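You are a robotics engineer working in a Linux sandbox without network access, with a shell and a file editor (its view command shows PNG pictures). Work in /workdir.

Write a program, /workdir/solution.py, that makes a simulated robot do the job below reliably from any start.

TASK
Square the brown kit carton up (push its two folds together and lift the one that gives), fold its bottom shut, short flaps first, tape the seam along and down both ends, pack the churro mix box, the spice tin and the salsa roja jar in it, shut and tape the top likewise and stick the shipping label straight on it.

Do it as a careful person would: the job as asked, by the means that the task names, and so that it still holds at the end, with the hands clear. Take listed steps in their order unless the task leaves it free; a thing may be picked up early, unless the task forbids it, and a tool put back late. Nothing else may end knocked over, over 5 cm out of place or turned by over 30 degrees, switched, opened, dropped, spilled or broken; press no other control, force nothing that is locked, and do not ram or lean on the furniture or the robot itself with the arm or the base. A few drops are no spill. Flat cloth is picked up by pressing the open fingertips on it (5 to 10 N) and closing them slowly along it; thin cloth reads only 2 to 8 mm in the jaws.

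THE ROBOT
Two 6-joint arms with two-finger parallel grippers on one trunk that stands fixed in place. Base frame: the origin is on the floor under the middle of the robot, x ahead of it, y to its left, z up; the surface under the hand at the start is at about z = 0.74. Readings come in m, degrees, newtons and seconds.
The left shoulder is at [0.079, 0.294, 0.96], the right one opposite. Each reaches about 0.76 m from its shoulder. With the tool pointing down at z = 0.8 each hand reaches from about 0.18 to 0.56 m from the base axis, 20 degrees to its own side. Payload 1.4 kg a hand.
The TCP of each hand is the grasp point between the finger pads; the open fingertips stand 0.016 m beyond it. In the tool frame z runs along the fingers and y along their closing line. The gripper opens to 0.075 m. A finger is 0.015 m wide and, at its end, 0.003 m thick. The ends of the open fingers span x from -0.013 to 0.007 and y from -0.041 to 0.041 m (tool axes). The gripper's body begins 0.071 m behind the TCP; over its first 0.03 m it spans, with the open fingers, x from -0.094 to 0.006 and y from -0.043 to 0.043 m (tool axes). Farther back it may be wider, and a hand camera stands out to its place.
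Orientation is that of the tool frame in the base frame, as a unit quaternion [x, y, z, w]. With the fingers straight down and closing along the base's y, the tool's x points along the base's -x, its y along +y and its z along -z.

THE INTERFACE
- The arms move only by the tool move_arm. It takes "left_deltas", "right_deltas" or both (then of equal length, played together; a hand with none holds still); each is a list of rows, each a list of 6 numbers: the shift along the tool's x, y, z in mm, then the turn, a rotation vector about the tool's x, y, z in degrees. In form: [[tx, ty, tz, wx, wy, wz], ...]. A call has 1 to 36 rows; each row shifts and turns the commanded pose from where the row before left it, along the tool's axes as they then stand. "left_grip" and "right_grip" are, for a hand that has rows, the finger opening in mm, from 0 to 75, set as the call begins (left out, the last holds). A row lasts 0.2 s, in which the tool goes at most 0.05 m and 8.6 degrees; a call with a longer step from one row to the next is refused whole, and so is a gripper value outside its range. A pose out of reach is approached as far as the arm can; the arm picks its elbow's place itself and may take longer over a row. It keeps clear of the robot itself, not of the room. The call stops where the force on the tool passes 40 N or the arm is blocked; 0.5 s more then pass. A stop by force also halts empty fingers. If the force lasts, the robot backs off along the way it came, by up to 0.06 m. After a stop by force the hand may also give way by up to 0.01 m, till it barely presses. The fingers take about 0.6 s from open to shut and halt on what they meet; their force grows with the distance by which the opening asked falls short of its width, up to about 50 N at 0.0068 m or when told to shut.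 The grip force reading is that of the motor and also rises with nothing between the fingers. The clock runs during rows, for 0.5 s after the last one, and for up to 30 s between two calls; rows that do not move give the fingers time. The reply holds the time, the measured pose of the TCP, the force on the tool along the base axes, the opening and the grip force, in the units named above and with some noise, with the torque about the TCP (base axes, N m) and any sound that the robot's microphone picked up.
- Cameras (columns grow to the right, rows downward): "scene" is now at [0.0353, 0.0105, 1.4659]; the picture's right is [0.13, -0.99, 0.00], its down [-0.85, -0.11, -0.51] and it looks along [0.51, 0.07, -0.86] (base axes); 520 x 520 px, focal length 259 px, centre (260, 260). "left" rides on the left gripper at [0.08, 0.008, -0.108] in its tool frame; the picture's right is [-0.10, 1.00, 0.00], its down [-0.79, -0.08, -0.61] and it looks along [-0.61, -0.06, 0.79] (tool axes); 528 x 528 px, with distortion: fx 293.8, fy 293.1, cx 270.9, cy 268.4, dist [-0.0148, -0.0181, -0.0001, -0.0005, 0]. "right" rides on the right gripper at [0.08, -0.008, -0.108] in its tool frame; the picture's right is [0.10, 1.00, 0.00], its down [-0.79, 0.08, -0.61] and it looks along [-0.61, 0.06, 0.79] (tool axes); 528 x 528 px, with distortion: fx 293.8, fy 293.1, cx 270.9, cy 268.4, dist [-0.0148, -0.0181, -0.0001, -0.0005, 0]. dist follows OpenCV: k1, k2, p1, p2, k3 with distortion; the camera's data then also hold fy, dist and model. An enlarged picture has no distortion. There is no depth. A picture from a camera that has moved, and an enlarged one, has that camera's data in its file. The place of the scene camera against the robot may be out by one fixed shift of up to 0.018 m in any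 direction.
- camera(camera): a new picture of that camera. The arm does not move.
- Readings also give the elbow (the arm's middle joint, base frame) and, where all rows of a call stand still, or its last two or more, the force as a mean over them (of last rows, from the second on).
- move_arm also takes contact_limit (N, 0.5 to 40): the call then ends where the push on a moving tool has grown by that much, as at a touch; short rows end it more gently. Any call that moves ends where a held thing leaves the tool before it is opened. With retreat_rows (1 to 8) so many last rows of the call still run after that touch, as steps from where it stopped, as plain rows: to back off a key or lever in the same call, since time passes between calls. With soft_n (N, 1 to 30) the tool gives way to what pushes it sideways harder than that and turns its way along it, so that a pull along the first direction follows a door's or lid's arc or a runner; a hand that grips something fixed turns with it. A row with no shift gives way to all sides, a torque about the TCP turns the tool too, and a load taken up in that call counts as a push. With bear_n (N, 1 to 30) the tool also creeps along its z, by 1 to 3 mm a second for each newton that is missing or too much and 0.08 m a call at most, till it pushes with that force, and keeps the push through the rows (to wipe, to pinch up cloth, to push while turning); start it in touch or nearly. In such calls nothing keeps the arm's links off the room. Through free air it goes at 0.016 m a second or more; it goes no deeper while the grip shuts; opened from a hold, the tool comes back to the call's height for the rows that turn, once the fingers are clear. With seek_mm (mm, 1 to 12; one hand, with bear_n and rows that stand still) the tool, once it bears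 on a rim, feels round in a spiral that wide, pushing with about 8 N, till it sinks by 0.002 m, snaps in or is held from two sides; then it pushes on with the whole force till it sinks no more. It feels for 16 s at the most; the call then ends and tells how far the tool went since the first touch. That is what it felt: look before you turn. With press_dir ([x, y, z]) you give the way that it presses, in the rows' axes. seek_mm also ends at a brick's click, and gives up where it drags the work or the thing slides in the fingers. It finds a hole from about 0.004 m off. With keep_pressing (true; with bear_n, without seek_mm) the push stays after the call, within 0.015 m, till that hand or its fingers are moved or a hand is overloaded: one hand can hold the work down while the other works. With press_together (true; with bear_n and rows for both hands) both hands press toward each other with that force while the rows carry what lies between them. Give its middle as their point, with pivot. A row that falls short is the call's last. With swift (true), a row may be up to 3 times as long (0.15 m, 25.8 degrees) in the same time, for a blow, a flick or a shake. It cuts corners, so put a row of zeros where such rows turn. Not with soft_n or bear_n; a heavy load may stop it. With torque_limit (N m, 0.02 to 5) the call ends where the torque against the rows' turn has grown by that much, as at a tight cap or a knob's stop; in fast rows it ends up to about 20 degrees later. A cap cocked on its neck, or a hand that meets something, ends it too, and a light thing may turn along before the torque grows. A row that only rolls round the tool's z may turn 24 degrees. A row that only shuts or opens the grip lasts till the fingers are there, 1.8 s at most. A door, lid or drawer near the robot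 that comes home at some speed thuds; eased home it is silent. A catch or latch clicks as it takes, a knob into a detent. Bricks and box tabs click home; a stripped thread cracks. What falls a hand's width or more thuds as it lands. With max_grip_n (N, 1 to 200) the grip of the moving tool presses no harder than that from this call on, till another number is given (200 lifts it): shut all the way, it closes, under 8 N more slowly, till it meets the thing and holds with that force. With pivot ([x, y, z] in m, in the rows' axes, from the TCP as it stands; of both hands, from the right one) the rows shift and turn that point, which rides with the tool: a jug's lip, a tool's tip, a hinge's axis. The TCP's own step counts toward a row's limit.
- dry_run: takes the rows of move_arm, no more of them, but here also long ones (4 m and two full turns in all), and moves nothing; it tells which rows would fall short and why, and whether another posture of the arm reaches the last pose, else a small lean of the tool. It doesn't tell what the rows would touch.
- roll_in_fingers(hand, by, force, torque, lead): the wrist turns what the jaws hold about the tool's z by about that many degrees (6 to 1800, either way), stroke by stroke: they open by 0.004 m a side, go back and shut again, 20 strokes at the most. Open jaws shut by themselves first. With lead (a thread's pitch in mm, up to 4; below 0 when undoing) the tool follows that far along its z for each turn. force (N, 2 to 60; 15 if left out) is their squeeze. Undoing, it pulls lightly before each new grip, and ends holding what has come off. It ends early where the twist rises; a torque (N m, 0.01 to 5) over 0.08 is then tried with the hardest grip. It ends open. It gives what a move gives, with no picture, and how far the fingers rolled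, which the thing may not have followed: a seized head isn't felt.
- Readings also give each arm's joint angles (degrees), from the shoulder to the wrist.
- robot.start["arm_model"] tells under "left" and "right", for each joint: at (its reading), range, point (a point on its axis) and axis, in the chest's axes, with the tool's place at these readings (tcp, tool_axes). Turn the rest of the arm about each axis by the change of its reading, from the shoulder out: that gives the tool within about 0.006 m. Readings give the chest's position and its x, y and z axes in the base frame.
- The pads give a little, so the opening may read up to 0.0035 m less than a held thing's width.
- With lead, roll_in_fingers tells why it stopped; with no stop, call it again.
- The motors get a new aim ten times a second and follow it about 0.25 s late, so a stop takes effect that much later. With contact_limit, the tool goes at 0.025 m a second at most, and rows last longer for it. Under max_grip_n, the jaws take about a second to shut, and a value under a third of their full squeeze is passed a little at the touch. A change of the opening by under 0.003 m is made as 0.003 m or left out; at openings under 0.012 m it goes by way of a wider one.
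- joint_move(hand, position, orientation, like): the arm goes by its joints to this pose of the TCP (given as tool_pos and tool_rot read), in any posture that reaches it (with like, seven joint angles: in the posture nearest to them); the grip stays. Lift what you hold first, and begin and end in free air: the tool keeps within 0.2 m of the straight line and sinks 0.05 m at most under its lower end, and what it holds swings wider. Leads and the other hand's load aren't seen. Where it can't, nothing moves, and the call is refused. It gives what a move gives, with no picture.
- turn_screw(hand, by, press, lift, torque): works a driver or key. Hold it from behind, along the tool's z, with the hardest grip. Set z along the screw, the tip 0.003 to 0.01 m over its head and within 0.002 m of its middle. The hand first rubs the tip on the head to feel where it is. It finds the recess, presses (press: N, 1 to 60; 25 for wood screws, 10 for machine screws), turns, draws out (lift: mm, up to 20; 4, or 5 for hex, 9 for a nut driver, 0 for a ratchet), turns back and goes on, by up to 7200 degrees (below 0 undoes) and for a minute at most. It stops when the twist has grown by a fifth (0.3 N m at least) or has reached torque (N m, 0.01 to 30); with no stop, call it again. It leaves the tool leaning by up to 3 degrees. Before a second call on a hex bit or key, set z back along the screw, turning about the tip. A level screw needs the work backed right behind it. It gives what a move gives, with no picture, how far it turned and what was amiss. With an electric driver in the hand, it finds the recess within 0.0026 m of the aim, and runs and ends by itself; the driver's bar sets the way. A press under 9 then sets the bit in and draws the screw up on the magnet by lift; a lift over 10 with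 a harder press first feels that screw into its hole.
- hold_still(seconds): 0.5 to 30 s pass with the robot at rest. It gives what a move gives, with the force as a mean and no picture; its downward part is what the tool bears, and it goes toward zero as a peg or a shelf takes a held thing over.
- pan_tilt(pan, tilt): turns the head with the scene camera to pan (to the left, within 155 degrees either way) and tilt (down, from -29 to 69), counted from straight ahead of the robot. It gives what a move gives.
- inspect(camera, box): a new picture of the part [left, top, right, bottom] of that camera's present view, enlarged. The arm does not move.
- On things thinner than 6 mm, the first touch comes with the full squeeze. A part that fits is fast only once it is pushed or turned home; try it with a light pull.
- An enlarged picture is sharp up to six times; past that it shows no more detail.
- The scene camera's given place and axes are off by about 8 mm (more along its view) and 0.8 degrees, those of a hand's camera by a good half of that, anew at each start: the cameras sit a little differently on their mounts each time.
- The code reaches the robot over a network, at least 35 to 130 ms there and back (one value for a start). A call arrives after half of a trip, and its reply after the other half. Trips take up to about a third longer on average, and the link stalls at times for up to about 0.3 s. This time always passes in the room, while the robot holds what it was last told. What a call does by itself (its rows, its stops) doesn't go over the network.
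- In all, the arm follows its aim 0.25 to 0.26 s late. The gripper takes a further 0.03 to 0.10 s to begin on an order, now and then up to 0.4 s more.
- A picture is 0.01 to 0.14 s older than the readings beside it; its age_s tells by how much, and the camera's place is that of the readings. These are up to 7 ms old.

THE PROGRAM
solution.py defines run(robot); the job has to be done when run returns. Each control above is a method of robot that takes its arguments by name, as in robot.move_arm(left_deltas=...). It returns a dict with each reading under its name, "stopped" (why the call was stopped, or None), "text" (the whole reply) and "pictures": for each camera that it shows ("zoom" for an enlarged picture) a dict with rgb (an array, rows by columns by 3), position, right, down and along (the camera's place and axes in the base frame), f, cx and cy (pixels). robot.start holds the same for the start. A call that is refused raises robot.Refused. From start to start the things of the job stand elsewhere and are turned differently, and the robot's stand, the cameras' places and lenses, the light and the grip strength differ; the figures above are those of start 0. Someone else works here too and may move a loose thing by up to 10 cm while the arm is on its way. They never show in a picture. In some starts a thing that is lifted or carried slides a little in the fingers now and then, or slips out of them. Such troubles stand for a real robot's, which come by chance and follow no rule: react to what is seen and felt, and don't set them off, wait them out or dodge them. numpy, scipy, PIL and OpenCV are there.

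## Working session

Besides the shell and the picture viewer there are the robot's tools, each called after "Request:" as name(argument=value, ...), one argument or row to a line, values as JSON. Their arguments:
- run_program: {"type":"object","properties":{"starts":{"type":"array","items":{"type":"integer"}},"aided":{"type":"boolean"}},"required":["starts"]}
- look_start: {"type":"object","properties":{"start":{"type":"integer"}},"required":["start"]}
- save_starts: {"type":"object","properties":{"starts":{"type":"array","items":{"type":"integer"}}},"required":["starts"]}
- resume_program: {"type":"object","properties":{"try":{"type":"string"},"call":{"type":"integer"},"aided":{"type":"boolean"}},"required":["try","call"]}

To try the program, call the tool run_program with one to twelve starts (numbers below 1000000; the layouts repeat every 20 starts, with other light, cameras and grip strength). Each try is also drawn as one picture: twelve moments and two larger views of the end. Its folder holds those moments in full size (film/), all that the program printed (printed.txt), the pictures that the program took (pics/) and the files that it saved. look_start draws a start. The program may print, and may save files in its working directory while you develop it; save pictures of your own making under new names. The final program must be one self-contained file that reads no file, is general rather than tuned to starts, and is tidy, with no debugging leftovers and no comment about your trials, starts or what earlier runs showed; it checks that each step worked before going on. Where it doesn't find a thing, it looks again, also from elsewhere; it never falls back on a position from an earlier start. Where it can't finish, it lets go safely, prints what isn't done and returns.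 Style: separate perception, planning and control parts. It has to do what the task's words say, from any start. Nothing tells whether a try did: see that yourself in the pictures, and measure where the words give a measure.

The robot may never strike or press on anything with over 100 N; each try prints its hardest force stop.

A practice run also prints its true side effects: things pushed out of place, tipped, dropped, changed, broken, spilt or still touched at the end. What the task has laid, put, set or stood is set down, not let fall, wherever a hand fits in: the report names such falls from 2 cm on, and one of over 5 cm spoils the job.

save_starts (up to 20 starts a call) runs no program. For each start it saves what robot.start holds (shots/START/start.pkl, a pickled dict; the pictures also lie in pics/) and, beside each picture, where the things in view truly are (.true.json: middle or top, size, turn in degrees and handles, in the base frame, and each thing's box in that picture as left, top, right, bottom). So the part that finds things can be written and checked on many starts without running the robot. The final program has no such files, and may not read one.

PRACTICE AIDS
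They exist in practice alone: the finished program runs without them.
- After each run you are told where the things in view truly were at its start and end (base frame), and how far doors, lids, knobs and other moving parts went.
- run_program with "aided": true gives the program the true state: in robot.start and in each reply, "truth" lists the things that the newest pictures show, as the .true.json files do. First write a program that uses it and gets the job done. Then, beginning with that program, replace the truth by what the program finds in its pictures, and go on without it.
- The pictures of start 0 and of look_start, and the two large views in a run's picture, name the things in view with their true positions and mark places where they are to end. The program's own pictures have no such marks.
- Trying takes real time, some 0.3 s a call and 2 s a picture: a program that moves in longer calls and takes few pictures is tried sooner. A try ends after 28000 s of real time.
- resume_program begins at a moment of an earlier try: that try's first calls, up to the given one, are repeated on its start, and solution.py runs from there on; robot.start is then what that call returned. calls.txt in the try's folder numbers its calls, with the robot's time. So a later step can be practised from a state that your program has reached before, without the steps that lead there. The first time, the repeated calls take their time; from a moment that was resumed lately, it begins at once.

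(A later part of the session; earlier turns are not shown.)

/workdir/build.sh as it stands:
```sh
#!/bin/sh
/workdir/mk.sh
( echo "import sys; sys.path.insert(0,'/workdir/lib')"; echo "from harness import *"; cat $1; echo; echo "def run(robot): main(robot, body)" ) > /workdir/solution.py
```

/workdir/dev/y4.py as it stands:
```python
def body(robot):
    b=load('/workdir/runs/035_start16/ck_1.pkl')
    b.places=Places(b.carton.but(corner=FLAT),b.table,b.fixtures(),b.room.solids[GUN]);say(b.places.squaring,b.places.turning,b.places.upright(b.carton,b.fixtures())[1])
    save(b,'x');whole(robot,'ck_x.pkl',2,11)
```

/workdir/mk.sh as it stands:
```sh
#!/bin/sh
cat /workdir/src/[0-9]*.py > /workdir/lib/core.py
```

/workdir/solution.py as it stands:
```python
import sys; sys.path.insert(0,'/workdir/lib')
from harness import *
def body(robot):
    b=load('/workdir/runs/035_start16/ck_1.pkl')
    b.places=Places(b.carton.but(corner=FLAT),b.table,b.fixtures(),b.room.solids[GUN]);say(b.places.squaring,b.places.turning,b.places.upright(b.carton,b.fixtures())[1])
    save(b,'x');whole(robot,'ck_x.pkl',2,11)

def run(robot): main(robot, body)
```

```bash
cd /workdir && cat src/20_things.py src/60_rig.py && cat lib/harness.py dev/full.py
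```

```text
# ======================================================================================
# The things of the job
# ======================================================================================

TABLE = .74

# Carton frame: origin in the middle, x along the seam, y toward the top flaps, z toward the back wall.
LENGTH, BREADTH, BOARD, FLAP = .22, .15, .0037, .075
LONG_HINGE, SHORT_HINGE = .0507, .047
END = LENGTH / 2 + BOARD
FLANK = BREADTH / 2 + BOARD
LID = LONG_HINGE + BOARD
WALLS = "front", "right", "back", "left"


def carton_panels(corner=90., folds=None):
    """Outer faces (n, 4, 3) of the four walls, then the flaps; folds maps (end, wall) to a flap's angle."""
    slant = BREADTH / 2 * np.array([cos(corner), 0, sin(corner)])
    posts = [-LENGTH / 2 * X - slant, LENGTH / 2 * X - slant, LENGTH / 2 * X + slant, -LENGTH / 2 * X + slant]
    walls, flaps = [], []
    for k, wall in enumerate(WALLS):
        along = unit(posts[(k + 1) % 4] - posts[k])
        out = np.cross(Y, along)
        a, b = posts[k], posts[(k + 1) % 4]
        hinge = (SHORT_HINGE if k % 2 else LONG_HINGE) * Y
        walls.append(np.array([a - hinge, b - hinge, b + hinge, a + hinge]) + BOARD * out)
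        a, b = a + .0035 * along, b - .0035 * along
        for end in (-1, 1):
            angle = (folds or {}).get((end, wall), 0)
            reach = FLAP * (end * Y * cos(angle) - out * sin(angle))
            face = BOARD * (out * cos(angle) + end * Y * sin(angle))
            flaps.append(np.array([a, b, b + reach, a + reach]) + end * hinge + face)
    return np.array(walls + flaps)


FLAT = 2.  # the corner angle of the carton as it is delivered
LYING, ON_FLAPS, ON_BOTTOM = "lying", "on its open flaps", "on its shut bottom"
SHORT, LONG = ("left", "right"), ("front", "back")


class Carton:
    """The carton on the table. Lying, its place is that of its front wall; standing, end 1 is whichever is up.

    short and long are the angles of the flaps at end 1, base is that of all flaps at the other end.
    """

    def __init__(self, place, stance=LYING, corner=90., short=0., long=0., base=0.):
        self.place, self.stance, self.corner = np.array(place, float), stance, corner
        self.short, self.long = np.broadcast_to(short, 2), np.broadcast_to(long, 2)
        self.base = 90. if stance == ON_BOTTOM else base
        self.loose = self.base < 45 and self.long.min() < 45
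        self.ground = planar(*place, TABLE)  # x along the seam, to the robot's right
        if stance == LYING:
            self.T = self.ground @ pose(BOARD * Z + BREADTH / 2 * np.array([cos(corner), 0, sin(corner)]))
        else:
            self.T = self.ground @ pose((LID if stance == ON_BOTTOM else LONG_HINGE + FLAP) * Z, rot(X, 90))
        self.lid = planar(*place, self.T[2, 3] + LONG_HINGE)

    def but(self, **changes):
        state = {name: getattr(self, name) for name in ("place", "stance", "corner", "short", "long", "base")}
        return Carton(**{**state, **changes})

    def faces(self):
        folds = {(1, wall): angle for wall, angle in zip(SHORT + LONG, (*self.short, *self.long))}
        folds.update({(-1, wall): self.base for wall in WALLS})
        return apply(self.T, carton_panels(self.corner, folds))

    def off(self, place):
        """How far it is from a place; a degree counts as two millimetres."""
        return np.linalg.norm((self.place - place) * [1, 1, .002])


def block(size, middle=(0, 0, 0)):
    """The faces of a box."""
    faces = [(0, 1, 3, 2), (4, 5, 7, 6), (0, 1, 5, 4), (2, 3, 7, 6), (0, 2, 6, 4), (1, 3, 7, 5)]
    return (CORNERS * size / 2 + middle)[np.array(faces)]


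def drum(radius, height, middle=(0, 0, 0), sides=16):
    """An upright cylinder made of rectangles."""
    rim = np.array([radius * heading(360 * k / sides) for k in range(sides)]) + middle
    a, b, up = rim, np.roll(rim, -1, 0), height / 2 * Z
    lid = np.stack([a, b, np.roll(a, sides // 2, 0), np.roll(b, sides // 2, 0)], 1)[:sides // 2] + up
    return np.concatenate([np.stack([a - up, b - up, b + up, a + up], 1), lid])


BOX, TIN, JAR, GUN, LABEL, LEAFLET = "churro mix box", "spice tin", "salsa roja jar", "tape gun", "label", "leaflet"
GOODS = {BOX: np.array([.105, .052, .038]), TIN: np.array([.08, .05, .032]), JAR: np.array([.054, .054, .041])}

# Gun frame: origin in the middle of the handle, x toward the roller, y toward the roll's side.
ROLLER, ROLLER_RADIUS = np.array([.235, -.035, 0]), .012
ROLL, ROLL_RADIUS = np.array([.132, .026, 0]), .055
HUB, HUB_RADIUS = ROLL + .025 * Z, .036  # the red disc in the roll

# Label frame: y along the long side; the end at -y overhangs the feeder.
LABEL_SIZE = np.array([.076, .114, 0])
FEEDER_SIZE, FEEDER_MIDDLE = np.array([.12, .118, .075]), np.array([0, .026, -.0375])

LEAFLET_SIZE, LEAFLET_LEAN = (.42, .3), 15

# What each thing looks like (faces in its own frame), and the height of that frame when it rests.
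SHAPES = {
    BOX: (block(GOODS[BOX] - .0015), TABLE + .019),
    TIN: (block(GOODS[TIN] - [.002, .002, .005]), TABLE + .016),
    JAR: (drum(.0265, .037, .001 * Z), TABLE + .0205),
    GUN: (np.concatenate([block(np.array([.128, .021, .03]), .007 * X), drum(ROLL_RADIUS, .046, ROLL)]), TABLE + .029),
    LABEL: (block(LABEL_SIZE)[4:5], TABLE + .075),
}


def resting(name, x, y, yaw):
    return planar(x, y, yaw, SHAPES[name][1])


def place_of(T):
    return np.array([T[0, 3], T[1, 3], azimuth(T[:3, 0])])


def gripped_width(name):
    return (.022 if name == GUN else GOODS[name][1]) - .001


# ======================================================================================
# Control: the robot, moved in true (calibrated) poses
# ======================================================================================

ROW_TIME, ROW_SHIFT, ROW_TURN, ROWS_A_CALL = .2, .048, 8.2, 36


class Stopped(Failure):
    """The robot ended a move early."""


class Load:
    """What a hand carries: its name, its pose in the tool frame, its weight and where that acts."""

    def __init__(self, name, T, weight=0., middle=(0, 0, 0)):
        self.name, self.T, self.weight, self.middle = name, T, weight, apply(T, middle)


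class Rig:
    def __init__(self, robot, room):
        self.robot, self.room, self.calibration = robot, room, Calibration()
        self.reply, self.read_poses, self.readings, self.widths = {}, {}, {}, {}
        self.read(robot.start)
        self.commanded = dict(self.read_poses)
        self.aims = {hand: Aim(self.tool(hand)) for hand in HANDS}
        self.openings = dict(self.widths)
        self.loads = {hand: None for hand in HANDS}
        self.routes = {hand: [] for hand in HANDS}
        self.scene = robot.start["pictures"]["scene"]

    def read(self, reply):
        self.reply = reply
        for hand in HANDS:
            self.read_poses[hand] = pose(reply[hand + "_tool_pos"], Rotation.from_quat(reply[hand + "_tool_rot"]).as_matrix())
            self.readings[hand] = np.delete(reply[hand + "_joint angles"], 2)
            exact = inverse(hand, self.read_poses[hand])[0]
            if np.abs(exact - self.readings[hand]).max() < .5:
                self.readings[hand] = exact
            self.widths[hand] = reply[hand + "_gripper_width"]

    def angles(self, hand):
        return self.readings[hand] + self.calibration.offsets[hand]

    def tool(self, hand):
        return forward(hand, self.angles(hand))

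    def balls(self, hand, width=None):
        load = self.loads[hand]
        carried = thing_balls(load.name, load.T) if load else NO_BALLS
        return np.vstack([hand_balls(self.widths[hand] if width is None else width), carried])

    def body(self, hand):
        return arm_balls(hand, self.angles(hand), self.balls(hand))

    def recalibrate(self, calibration):
        self.calibration = calibration
        self.aims = {hand: Aim(self.tool(hand)) for hand in HANDS}

    def command_for(self, hand, q, aim=None):
        """The pose to command so that the arm comes to rest at the true angles q."""
        ahead = q - self.calibration.offsets[hand]
        if self.loads[hand]:
            ahead = ahead + give(hand, q, self.loads[hand].middle, self.loads[hand].weight * Z)
        if aim is not None and aim.force.any():
            ahead = ahead + give(hand, q, aim.at, aim.force)
        return forward(hand, np.clip(ahead, LIMITS[:, 0] + .5, LIMITS[:, 1] - .5))

    def send(self, commands, openings=None, **options):
        """Plays lists of commanded poses, one per row."""
        count = max(len(poses) for poses in commands.values())
        for first in range(0, count, ROWS_A_CALL):
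            call = dict(options)
            for hand, poses in commands.items():
                rows = []
                for k in range(first, min(count, first + ROWS_A_CALL)):
                    target = poses[min(k, len(poses) - 1)]
                    step = inv(self.commanded[hand]) @ target
                    rows.append(np.r_[1000 * step[:3, 3], rotation_vector(step[:3, :3])].tolist())
                    self.commanded[hand] = target
                call[hand + "_deltas"] = rows
                if first == 0 and hand in (openings or {}):
                    self.openings[hand] = openings[hand]
                    call[hand + "_grip"] = 1000 * float(openings[hand])
            self.read(self.robot.move_arm(**call))
            stop = self.reply["stopped"]
            if stop:
                self.commanded.update({hand: self.read_poses[hand] for hand in commands})
                if "held thing" in stop and not any(self.loads[hand] for hand in commands):
                    done = first + int(next((word for word in stop.split() if word.isdigit()), ROWS_A_CALL))
                    return self.send(self.paced({hand: poses[done:] or poses[-1:] for hand, poses in commands.items()}), **options)
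                self.aims.update({hand: Aim(self.tool(hand)) for hand in commands})
                raise Stopped(stop)

    def stroke(self, paths, speed=.12, turning=35, openings=None, wait=0., **options):
        """Takes the hands through their lists of aims or poses, in step and in straight lines."""
        paths = {hand: [a if isinstance(a, Aim) else Aim(a) for a in path] for hand, path in paths.items()}
        commands = {hand: [] for hand in paths}
        last, aims = dict(self.commanded), dict(self.aims)

        def command(hand, aim):
            q, margin = inverse(hand, aim.T)
            if margin < -15:
                raise Failure(f"a pose is out of the {hand} arm's reach")
            return self.command_for(hand, q, aim)

        for k in range(max(len(path) for path in paths.values())):
            goals = {hand: path[min(k, len(path) - 1)] for hand, path in paths.items()}
            ends = {hand: command(hand, aim) for hand, aim in goals.items()}
            spans = np.array([gap(last[hand], ends[hand]) for hand in paths]).max(0)
            count = max(1, int(np.ceil((spans / [speed, turning]).max() / ROW_TIME - .1)))
            for hand in paths:
                drift = inv(command(hand, aims[hand])) @ last[hand]
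                for t in np.arange(1, count + 1) / count:
                    commands[hand].append(command(hand, aims[hand].toward(goals[hand], t)) @ between(drift, np.eye(4), t))
            last.update(ends)
            aims.update(goals)
        self.aims = aims
        rest = round(wait / ROW_TIME)
        self.send(self.paced({hand: poses + poses[-1:] * rest for hand, poses in commands.items()}), openings, **options)

    def paced(self, commands, factor=1):
        """Splits the rows that are too long."""
        result = {hand: [] for hand in commands}
        last = dict(self.commanded)
        for poses in zip(*commands.values()):
            spans = np.array([gap(last[hand], T) for hand, T in zip(commands, poses)]).max(0)
            count = int((spans / [ROW_SHIFT, ROW_TURN]).max() / factor) + 1
            for hand, T in zip(commands, poses):
                result[hand] += [between(last[hand], T, (k + 1) / count) for k in range(count)]
                last[hand] = T
        return result

    def grip(self, openings, wait=.4, **options):
        self.send({hand: [self.commanded[hand]] * max(1, round(wait / ROW_TIME)) for hand in openings}, openings, **options)

    def pause(self, seconds):
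        while seconds > .4:
            self.read(self.robot.hold_still(seconds=min(seconds, 30.)))
            seconds -= 30

    def travel(self, goals, openings=None, ignoring=()):
        """Brings the hands to their poses through free air, together where they can."""
        openings = openings or {}
        solids = self.room.without(*ignoring)
        balls = {hand: self.balls(hand, max(self.widths[hand], openings.get(hand, 0))) for hand in HANDS}
        targets = {}
        for hand, T in goals.items():
            targets[hand], margin = inverse(hand, T)
            if margin < -3:
                raise Failure(f"a pose is out of the {hand} arm's reach")
        for order in itertools.permutations(goals):
            at, routes = {hand: self.angles(hand) for hand in HANDS}, {}
            try:
                for hand in order:
                    other = arm_balls(OTHER[hand], at[OTHER[hand]], balls[OTHER[hand]])
                    routes[hand] = find_route(hand, at[hand], targets[hand], balls[hand], solids, other, self.routes[hand])
                    at[hand] = targets[hand]
                break
            except Failure:
                if order[-1] == next(iter(goals)):
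                    raise
        self.routes.update(routes)
        pace = 1 if any(self.loads[hand] for hand in goals) else 2
        rows = {hand: self.timed(hand, route, pace) for hand, route in routes.items()}
        if len(rows) == 2:
            first, second = order
            for delay in range(len(rows[first]) + 1):
                timing = {first: rows[first], second: rows[second][:1] * delay + rows[second]}
                count = max(len(q) for q in timing.values())
                timing = {hand: np.array(q + q[-1:] * (count - len(q))) for hand, q in timing.items()}
                if apart(*(arm_balls(hand, timing[hand], balls[hand]) for hand in HANDS)).min() > .03:
                    break
            rows = timing
        commands = {hand: [self.command_for(hand, q) for q in angles[1:]] for hand, angles in rows.items()}
        self.aims.update({hand: Aim(T) for hand, T in goals.items()})
        self.send(self.paced(commands, pace), openings, **({"swift": True} if pace > 1 else {}))

    @staticmethod
    def timed(hand, route, pace):
        """The joint angles at each row of a route, slower around its corners."""
        rows = [route[0]]
        for a, b in zip(route, route[1:]):
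            tools = forward(hand, np.linspace(a, b, 9))
            span = max((np.array(gap(p, q)) / [ROW_SHIFT, ROW_TURN]).max() for p, q in zip(tools, tools[1:])) * 8.3
            steps = np.ones(int(span / pace) + 1 + (pace > 1))
            steps[[0, -1]] = 1 / pace
            rows += [a + (b - a) * t for t in np.cumsum(steps) / steps.sum()]
        return rows

    def settle(self, *hands, within=.002):
        """Moves hands that stand in free air by what they still lack to their aims."""
        commands = {}
        for hand in hands:
            lack = self.aims[hand].T @ inv(self.tool(hand))
            distance, angle = gap(self.aims[hand].T, self.tool(hand))
            if distance > within or angle > 1.5:
                commands[hand] = [lack @ self.commanded[hand]]
        if commands:
            self.send(self.paced(commands))

    def holds(self, hand):
        """Whether the jaws are still as far apart as their load keeps them."""
        load = self.loads[hand]
        return load is not None and (load.name == LABEL or abs(self.widths[hand] - gripped_width(load.name)) < .007)

    def idle(self, hand):
        return self.loads[hand] is None and not self.aims[hand].force.any()

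    def lag(self, hand):
        """From where the aimed point of the tool is to where it should be."""
        aim = self.aims[hand]
        return apply(aim.T, aim.at) - apply(self.tool(hand), aim.at)

    def exerted(self, hand):
        """The force that the aimed point of the tool exerts, judged by the yielding of the joints."""
        aim = self.aims[hand]
        return aim.force + np.linalg.solve(compliance(hand, self.angles(hand), aim.at), self.lag(hand))

    def heard(self, sound):
        return any(sound in line.partition("heard:")[2] for line in self.reply["text"].splitlines())

    def lacking(self, hand, push):
        """The force along the push that would take up the hand's lag in that direction."""
        return self.lag(hand) @ push / (push @ compliance(hand, self.angles(hand), self.aims[hand].at) @ push)

    def face_table(self):
        """Turns the head, where the scene camera rides on it, to the middle of the table."""
        if "head pan, tilt" in self.robot.start:
            self.read(self.robot.pan_tilt(pan=-15, tilt=57))
            self.scene = self.robot.camera(camera="scene")["pictures"]["scene"]

    def view(self, camera, around=None, bare=()):
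        """A new view; the scene camera's is enlarged to the given points. What a bare hand holds is not masked."""
        if around is None:
            picture = self.robot.camera(camera=camera)["pictures"][camera]
        else:
            whole = View("scene", self.scene, picture_pose(self.scene) @ self.calibration.errors["scene"])
            uv, size = whole.project(around), np.array(whole.rgb.shape[1::-1])
            low, high = np.clip(uv.min(0), 0, size - 60), np.clip(uv.max(0), 60, size)
            picture = self.robot.inspect(camera="scene", box=[int(c) for c in (*low, *high)])["pictures"]["zoom"]
        view = View(camera, picture, picture_pose(picture))
        view.readings = dict(self.readings)
        view.mount = view.T if camera == "scene" else inv(self.read_poses[camera]) @ view.T
        view.T = self.calibration.camera_pose(view)
        for hand in HANDS:
            view.hide(*(arm_balls(hand, self.angles(hand), hand_balls(self.widths[hand])) if hand in bare else self.body(hand)))
        if camera == "scene" and np.linalg.norm(view.T[:2, 3]) > .2:
            view.hide(np.linspace([0, 0, .6], [0, 0, 1.45], 30), np.full(30, .035))
            view.hide(np.array([[.03, y, 1.47] for y in (-.05, 0, .05)]), np.full(3, .06))
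        return view
"""dev harness: logging, checkpoints for resume"""
import os,re,sys,time,pickle,contextlib,traceback,glob
import numpy as np, cv2
from core import *
np.set_printoptions(precision=3,suppress=True,linewidth=200)
class Spy:
    def __init__(s,robot,n=0): s.r=robot;s.start=robot.start;s.Refused=robot.Refused;s.n=n;s.truth={};s.clock=0;s.see(robot.start)
    def see(s,rep):
        s.clock=rep.get('clock',s.clock)
        t=rep.get('truth') or []
        if isinstance(t,dict): t=t.get('things',[])
        for x in t: s.truth[x['name']]=x
    def __getattr__(s,name):
        f=getattr(s.r,name)
        def call(**k):
            try: rep=f(**k)
            finally: s.n+=1
            s.see(rep)
            if rep.get('stopped'): print('  !stopped',name,rep['stopped'])
            return rep
        return call
SPY=None;DRY=False
def start_no():
    m=re.search(r'start(\d+)',os.getcwd());return int(m.group(1)) if m else -1
def say(*a): print(f'[{SPY.n} {SPY.clock:.0f}s]',*a)
def save(job,tag):
    r=job.rig.robot;job.rig.robot=None
    pickle.dump((job,SPY.n,SPY.truth),open(f'ck_{tag}.pkl','wb'));job.rig.robot=r
def load(path):
    job,SPY.n,SPY.truth=pickle.load(open(path,'rb'));job.rig.robot=SPY
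    if not hasattr(job.rig,'routes'): job.rig.routes={h:[] for h in HANDS}
    if DRY:
        m=SPY.r;m.job=job;Bench.belief=lambda b:b.carton and b.carton.faces();rig=job.rig;m.T={h:rig.tool(h) for h in HANDS};m.th.update(job.poses);m.w=dict(rig.widths)
        for h,l in rig.loads.items(): m.held[h]=l and (l.name,l.T)
        rig.calibration=Calibration();rig.commanded=dict(m.T);rig.read(m.reply());rig.scene=m.start['pictures']['scene']
    elif 'left_tool_pos' in SPY.start: job.rig.read(SPY.start)
    return job
def snap(job,p,r=.2,tag=''):
    v=job.rig.view('scene',CORNERS*r*[1,1,.5]+p);cv2.imwrite(f'snap_{SPY.n:03d}{tag}.png',v.rgb[...,::-1]);return v
def tr(name,*keys):
    t=SPY.truth.get(name)
    return t and [t.get(k) for k in keys or ('centre','yaw','tilt')]
def flaps(end):
    return [SPY.truth.get(f'brown kit carton {w} {end} flap',{}).get('now') for w in WALLS]
def corner():
    for k,t in SPY.truth.items():
        if 'left wall' in k: return t['now']
        if 'back wall' in k: return 180-t['now']
def main(robot,body):
    global SPY
    SPY=Spy(robot)
    with open('log.txt','w',buffering=1) as f, contextlib.redirect_stdout(f):
        try: body(SPY)
        except Exception: traceback.print_exc(limit=-4,file=f)
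        say('end')
TRACE=None
def n0(v): return '['+' '.join('%.0f'%x if x is not None else '-' for x in v)+']'
def trace(job):
    """logs every move to trace.txt"""
    global TRACE,JOB
    JOB=job;keep_views()
    TRACE=open('trace.txt','a',buffering=1);send=Rig.send
    def logged(rig,commands,*a,**k):
        names=[f.name for f in traceback.extract_stack()[:-1] if f.name not in('send','logged','main','run','<module>')][-3:]
        try: send(rig,commands,*a,**k)
        finally:
            G=job.carton.ground[:3,:3] if job.carton else np.eye(3);t=''
            for h in commands:
                A=rig.aims[h];t+=f" {h[0].upper()} lag{n0((apply(rig.tool(h),A.at)-apply(A.T,A.at))@G*1e3)} F{n0(np.array(rig.reply[h+'_contact_force'])@G)} w{rig.widths[h]*1e3:.0f}"
            c=tr('brown kit carton');end='top' if job.carton and job.carton.stance==ON_BOTTOM else 'bottom'
            snd=' '.join(re.findall(r'[^.\n]*(?:heard|ound:|microphone)[^.\n]*',rig.reply['text']))
            if c: t+=f" | {n0(np.array(c[0])*1e3)} {c[1]:.0f} {c[2]} c{corner() or 0:.0f} {n0(flaps(end))}"
            print(f"{SPY.n} {SPY.clock:.0f}s {'/'.join(names)}{t} {snd} {rig.reply['stopped'] or ''}",file=TRACE)
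    Rig.send=logged
def hsnap(job,hand,tag='h'): cv2.imwrite(f'snap_{SPY.n+1:03d}{tag}.png',job.rig.view(hand).rgb[...,::-1])
def true_carton(job):
    t=tr('brown kit carton')
    if not t: return job.carton
    c=job.carton;yaw=c.place[2]+wrap(t[1]-c.place[2],180);p=np.array(t[0])[:2]
    n=heading(yaw+90)[:2];p=p+.077*n*np.sign((c.place[:2]-p)@n);return c.but(place=(p[0],p[1],yaw))
def true_gun(job):
    """corrects the load pose by the truth (gun not flat)"""
    rig=job.rig;g=SPY.truth['red tape gun'];T=rig.tool(RIGHT)@rig.loads[RIGHT].T;h,c=apply(inv(T),[g['handles'][0],g['centre']])
    a=unit([.094,.017,0]);b=unit(c-h);ax=np.cross(a,b);D=pose(h,turn(np.degrees(ax)));say('gun error',n0(h*1e3),n0(np.degrees(ax)));rig.loads[RIGHT].T=rig.loads[RIGHT].T@D
def look_at(hand,target,facing,solids,other,dist=(.45,.65)):
    r=np.random.default_rng(0);S=unit(r.normal(0,1,(20000,3)));S=S[(S@facing<-.25)&(S[:,2]<-.1)&(S[:,0]<.35)]
    P=np.array([placed(frame(s,unit(r.normal(0,1,3)))@frame(unit([-.7,0,.79]),X).T,EYE,target-r.uniform(*dist)*s) for s in S]);m=merit(hand,P[:,None],hand_balls(OPEN),solids,.03);P,S=P[m>.5],S[m>.5]
    d=apart(arm_balls(hand,inverse(hand,P)[0],hand_balls(OPEN)),other);k=np.argmax(np.minimum(d,.05)*20-.5*np.abs(S@facing+.65));say('look',S[k],d[k]);return P[k]
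def hzoom(job,hand,p,r):
    rig=job.rig
    if not hasattr(rig,'hv') or hand not in rig.hv: rig.hv={hand:rig.view(hand)}
    v=rig.hv[hand];v.readings=dict(rig.readings);v.T=rig.calibration.camera_pose(v);uv=v.project(np.array([p]))[0];d=np.linalg.norm(p-v.T[:3,3]);k=int(293*r/d);uv=np.clip(uv,k,527-k)
    pic=rig.robot.inspect(camera=hand,box=[int(uv[0]-k),int(uv[1]-k),int(uv[0]+k),int(uv[1]+k)])['pictures']['zoom'];cv2.imwrite(f'snap_{SPY.n:03d}h.png',pic['rgb'][...,::-1])
def watch(job):
    """logs the roller's steps"""
    for name in ('bear','glide','sight'):
        def wrapd(r,*a,f=getattr(Roller,name),name=name,**k):
            out=f(r,*a,**k);rig=r.rig;c=r.carton;G=rig.tool(RIGHT)@rig.loads[RIGHT].T;g=SPY.truth.get('red tape gun');t=''
            if g:
                tc=true_carton(job);h,m=np.array(g['handles'][0]),np.array(g['centre']);d=m-apply(G,[.094,.017,0]);t=n0(apply(inv(tc.lid),apply(G,ROLLER)+d+(d-(h-G[:3,3]))*1.4)*1e3)+' box'+n0((tc.place-c.place)*[1e3,1e3,1])
            say(name,np.round(a[-1] if name=='glide' else a,3),out,'at',n0(apply(inv(c.lid),apply(G,ROLLER)+r.error)*1e3),'true',t,'F',n0(rig.exerted(RIGHT)@c.lid[:3,:3]),'e',n0(r.error@c.lid[:3,:3]*1e3));return out
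        setattr(Roller,name,wrapd)
def ends(job):
    rig=job.rig;c=job.carton
    for h in HANDS:
        rig.travel({h:look_at(h,apply(c.lid,[-END*SIDE[h],0,-.02]),-SIDE[h]*c.lid[:3,0],job.room.without(),rig.body(OTHER[h]),(.25,.4))},{h:OPEN});hsnap(job,h,h[0]);job.rest(h)
    snap(job,c.lid[:3,3])

def keep_views():
    """saves each view with its pose and the truth, for offline vision work"""
    view=Rig.view
    def logged(rig,*a,**k):
        v=view(rig,*a,**k)
        if not DRY: pickle.dump((dict(camera=v.camera,T=v.T,K=v.K,dist=v.dist,mount=v.mount,readings=v.readings,clear=v.clear.astype(bool),png=cv2.imencode('.png',v.rgb)[1]),SPY.truth,
            [f.name for f in traceback.extract_stack()[:-1]][-4:],JOB and (JOB.carton,JOB.poses)),open(f'view_{SPY.n:03d}.pkl','wb'))
        return v
    Rig.view=logged
JOB=None
def get_view(path):
    d,truth,names,state=pickle.load(open(path,'rb'));K=d['K']
    v=View(d['camera'],dict(rgb=cv2.imdecode(d['png'],1),f=K[0,0],fy=K[1,1],cx=K[0,2],cy=K[1,2],dist=d['dist']),d['T'])
    v.clear=d['clear'].astype(np.float32);v.mount=d['mount'];v.readings=d['readings'];v.truth=truth;v.names=names;v.state=state;return v

TN={BOX:BOX,TIN:TIN,JAR:JAR,GUN:'red tape gun',LABEL:'shipping label'}
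def true_place(job):
    """true place of the carton in the program's convention, and its tilt"""
    t=tr('brown kit carton')
    if not t: return None
    if t[0][2]<.76: return np.array([*t[0][:2],t[1]])
    if job.carton.stance==LYING: return np.array([*t[0][:2],job.carton.place[2]+wrap(t[1]-job.carton.place[2],180)])
    return true_carton(job).place
def spy_on(job):
    """logs failures, sightings and picks"""
    def wrap_(cls,name,after):
        f=getattr(cls,name)
        def g(s,*a,**k):
            out=f(s,*a,**k);after(s,out,*a);return out
        setattr(cls,name,g)
    def sighted(b,out,*a):
        c,fit=out;t=true_place(b);who=[f.name for f in traceback.extract_stack()[:-2] if f.name not in('g','attempt','see_carton','main','body','run','<module>','h')][-2:]
        say(' see','/'.join(who),'%.2f'%fit,c.stance[:9],n0(c.place*[1e3,1e3,1]),'c%.0f'%c.corner,n0([*c.short,*c.long]),'err',t is not None and n0((c.place-t)*[1e3,1e3,1]),'c%.0f'%(corner() or 0),n0(flaps('top' if c.stance==ON_BOTTOM else 'bottom')))
        if 'expect_carton' in who and not DRY:
            for h in HANDS: b.rig.view(h)
    def confirmed(b,out,name,*a):
        t=SPY.truth.get(TN[name]);p=place_of(b.poses[name]) if name in b.poses else np.zeros(3)
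        say(' confirm',name[:5],out,n0(p*[1e3,1e3,1]),t and n0([*((p[:2]-(t['handles'][0] if name==GUN else t['centre'])[:2])*1e3),wrap(p[2]-t['yaw'],180)*(name!=JAR)]))
    wrap_(Bench,'sight_carton',sighted);wrap_(Bench,'confirm',confirmed);wrap_(Bench,'find',lambda b,o,n,*a:confirmed(b,'found',n))
    init=Failure.__init__
    def failed(e,*a):
        init(e,*a);who=[f.name for f in traceback.extract_stack()[:-1] if f.name not in('g','attempt','main','body','run','<module>','send','logged')][-4:]
        if who[-1]!='find_route': say('FAIL','/'.join(who),str(a[0])[:110])
    Failure.__init__=failed
def whole(robot,resume=None,first=0,last=99):
    Bench.belief=lambda b:b.carton and b.carton.faces()
    b=load(resume) if resume else Job(robot)
    trace(b);watch(b);spy_on(b)
    if DRY: robot.r.job=b
    try:
        for k,step in list(enumerate(b.steps()))[first:last]:
            b.attempt(*step[1:]);say('DONE',k,step[0]);save(b,str(k))
            if k in(3,8,9) and not DRY: snap(b,b.carton.lid[:3,3],.16)
    except Failure: traceback.print_exc(limit=-3,file=sys.stdout)
    if last==99:
        b.let_go()
        if GUN in b.homes: b.return_gun()
        b.let_go()
        if b.carton.stance==ON_BOTTOM and not DRY: ends(b)
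    return b
def body(robot): whole(robot)
```

```bash
cd /workdir && ./build.sh dev/y4.py
```

```text
(no output)
```

Request:
resume_program(
  try="035_start16",
  call=53,
  aided=true,
)

```text
start 16: the program ran to its end; ended at 332 s after 171 calls; force stops 0; side effects: tk gun is still touched; picture: runs/047_start16/film.png
truly, at the start (base frame, m): brown kit carton middle [0.528, -0.083, 0.742], turned -94.0 degrees; churro mix box middle [0.439, 0.095, 0.759], turned 136.0 degrees; brown kit carton inside top [0.483, -0.08, 0.818], turned -94.0 degrees; spice tin middle [0.568, 0.252, 0.756], turned -12.0 degrees; salsa roja jar middle [0.424, 0.303, 0.76], turned 141.0 degrees; shipping label middle [0.665, 0.175, 0.815], turned -90.0 degrees; brown kit carton front bottom flap middle [0.439, -0.077, 0.742], turned to 0.0 degrees (shut 90.0, open 0.0); brown kit carton left bottom flap middle [0.445, -0.042, 0.748], turned to 0.0 degrees (shut 90.0, open 0.0); brown kit carton back bottom flap middle [0.429, -0.226, 0.751], turned to 0.0 degrees (shut 90.0, open 0.0); brown kit carton left wall middle [0.53, -0.048, 0.748], turned to 2.0 degrees (shut 90.0, open 0.0); brown kit carton back wall middle [0.518, -0.232, 0.751], turned to 178.0 degrees (shut 90.0, open 0.0); brown kit carton left top flap middle [0.615, -0.053, 0.748], turned to 0.0 degrees (shut 90.0, open 0.0); brown kit carton front top flap middle [0.616, -0.089, 0.742], turned to 0.0 degrees (shut 90.0, open 0.0); brown kit carton back top flap middle [0.606, -0.238, 0.751], turned to 0.0 degrees (shut 90.0, open 0.0); folded teal t-shirt middle [0.576, 0.738, 0.791], turned -90.0 degrees
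truly, at the end (base frame, m): brown kit carton middle [0.394, -0.079, 0.866], turned -107.0 degrees; churro mix box middle [0.505, 0.385, 0.759], turned 150.0 degrees; brown kit carton inside top [0.467, -0.101, 0.911], turned -107.0 degrees; spice tin middle [0.568, 0.252, 0.756], turned -12.0 degrees; salsa roja jar middle [0.424, 0.303, 0.76], turned 141.0 degrees; shipping label middle [0.665, 0.175, 0.815], turned -90.0 degrees; red tape gun middle [0.493, -0.418, 0.78], turned 60.0 degrees; brown kit carton right top flap middle [0.434, -0.212, 0.781], turned to 0.0 degrees (shut 90.0, open 0.0); brown kit carton right wall middle [0.435, -0.212, 0.866], turned to 87.4 degrees (shut 90.0, open 0.0); brown kit carton right bottom flap middle [0.447, -0.176, 0.914], turned to 88.4 degrees (shut 90.0, open 0.0); brown kit carton back top flap middle [0.539, -0.129, 0.778], turned to 0.5 degrees (shut 90.0, open 0.0); brown kit carton back wall middle [0.539, -0.129, 0.866], turned to 92.6 degrees (shut 90.0, open 0.0); brown kit carton back bottom flap middle [0.517, -0.123, 0.948], turned to 37.0 degrees (shut 90.0, open 0.0); brown kit carton front top flap middle [0.397, -0.08, 0.778], turned to 4.3 degrees (shut 90.0, open 0.0); brown kit carton front bottom flap middle [0.42, -0.087, 0.943], turned to 46.6 degrees (shut 90.0, open 0.0)
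truly, parts that move: brown kit carton front bottom flap turns from 90 (shut) to 0 (open) degrees: 0 at the start, -2.6 to 90.4 on the way, 46.6 at the end; brown kit carton left bottom flap turns from 90 (shut) to 0 (open) degrees: 0 at the start, 0 to 145.4 on the way, 88.7 at the end; brown kit carton back bottom flap turns from 90 (shut) to 0 (open) degrees: 0 at the start, -9.8 to 90.3 on the way, 37 at the end; brown kit carton left wall turns from 90 (shut) to 0 (open) degrees: 2 at the start, 2 to 92.4 on the way, 87.4 at the end; brown kit carton back wall turns from 90 (shut) to 0 (open) degrees: 178 at the start, 87.6 to 178 on the way, 92.6 at the end; brown kit carton left top flap turns from 90 (shut) to 0 (open) degrees: 0 at the start, 0 to 1.2 on the way, 1.2 at the end; brown kit carton front top flap turns from 90 (shut) to 0 (open) degrees: 0 at the start, -2.2 to 16.8 on the way, 4.3 at the end; brown kit carton back top flap turns from 90 (shut) to 0 (open) degrees: 0 at the start, 0 to 5.2 on the way, 0.5 at the end
```

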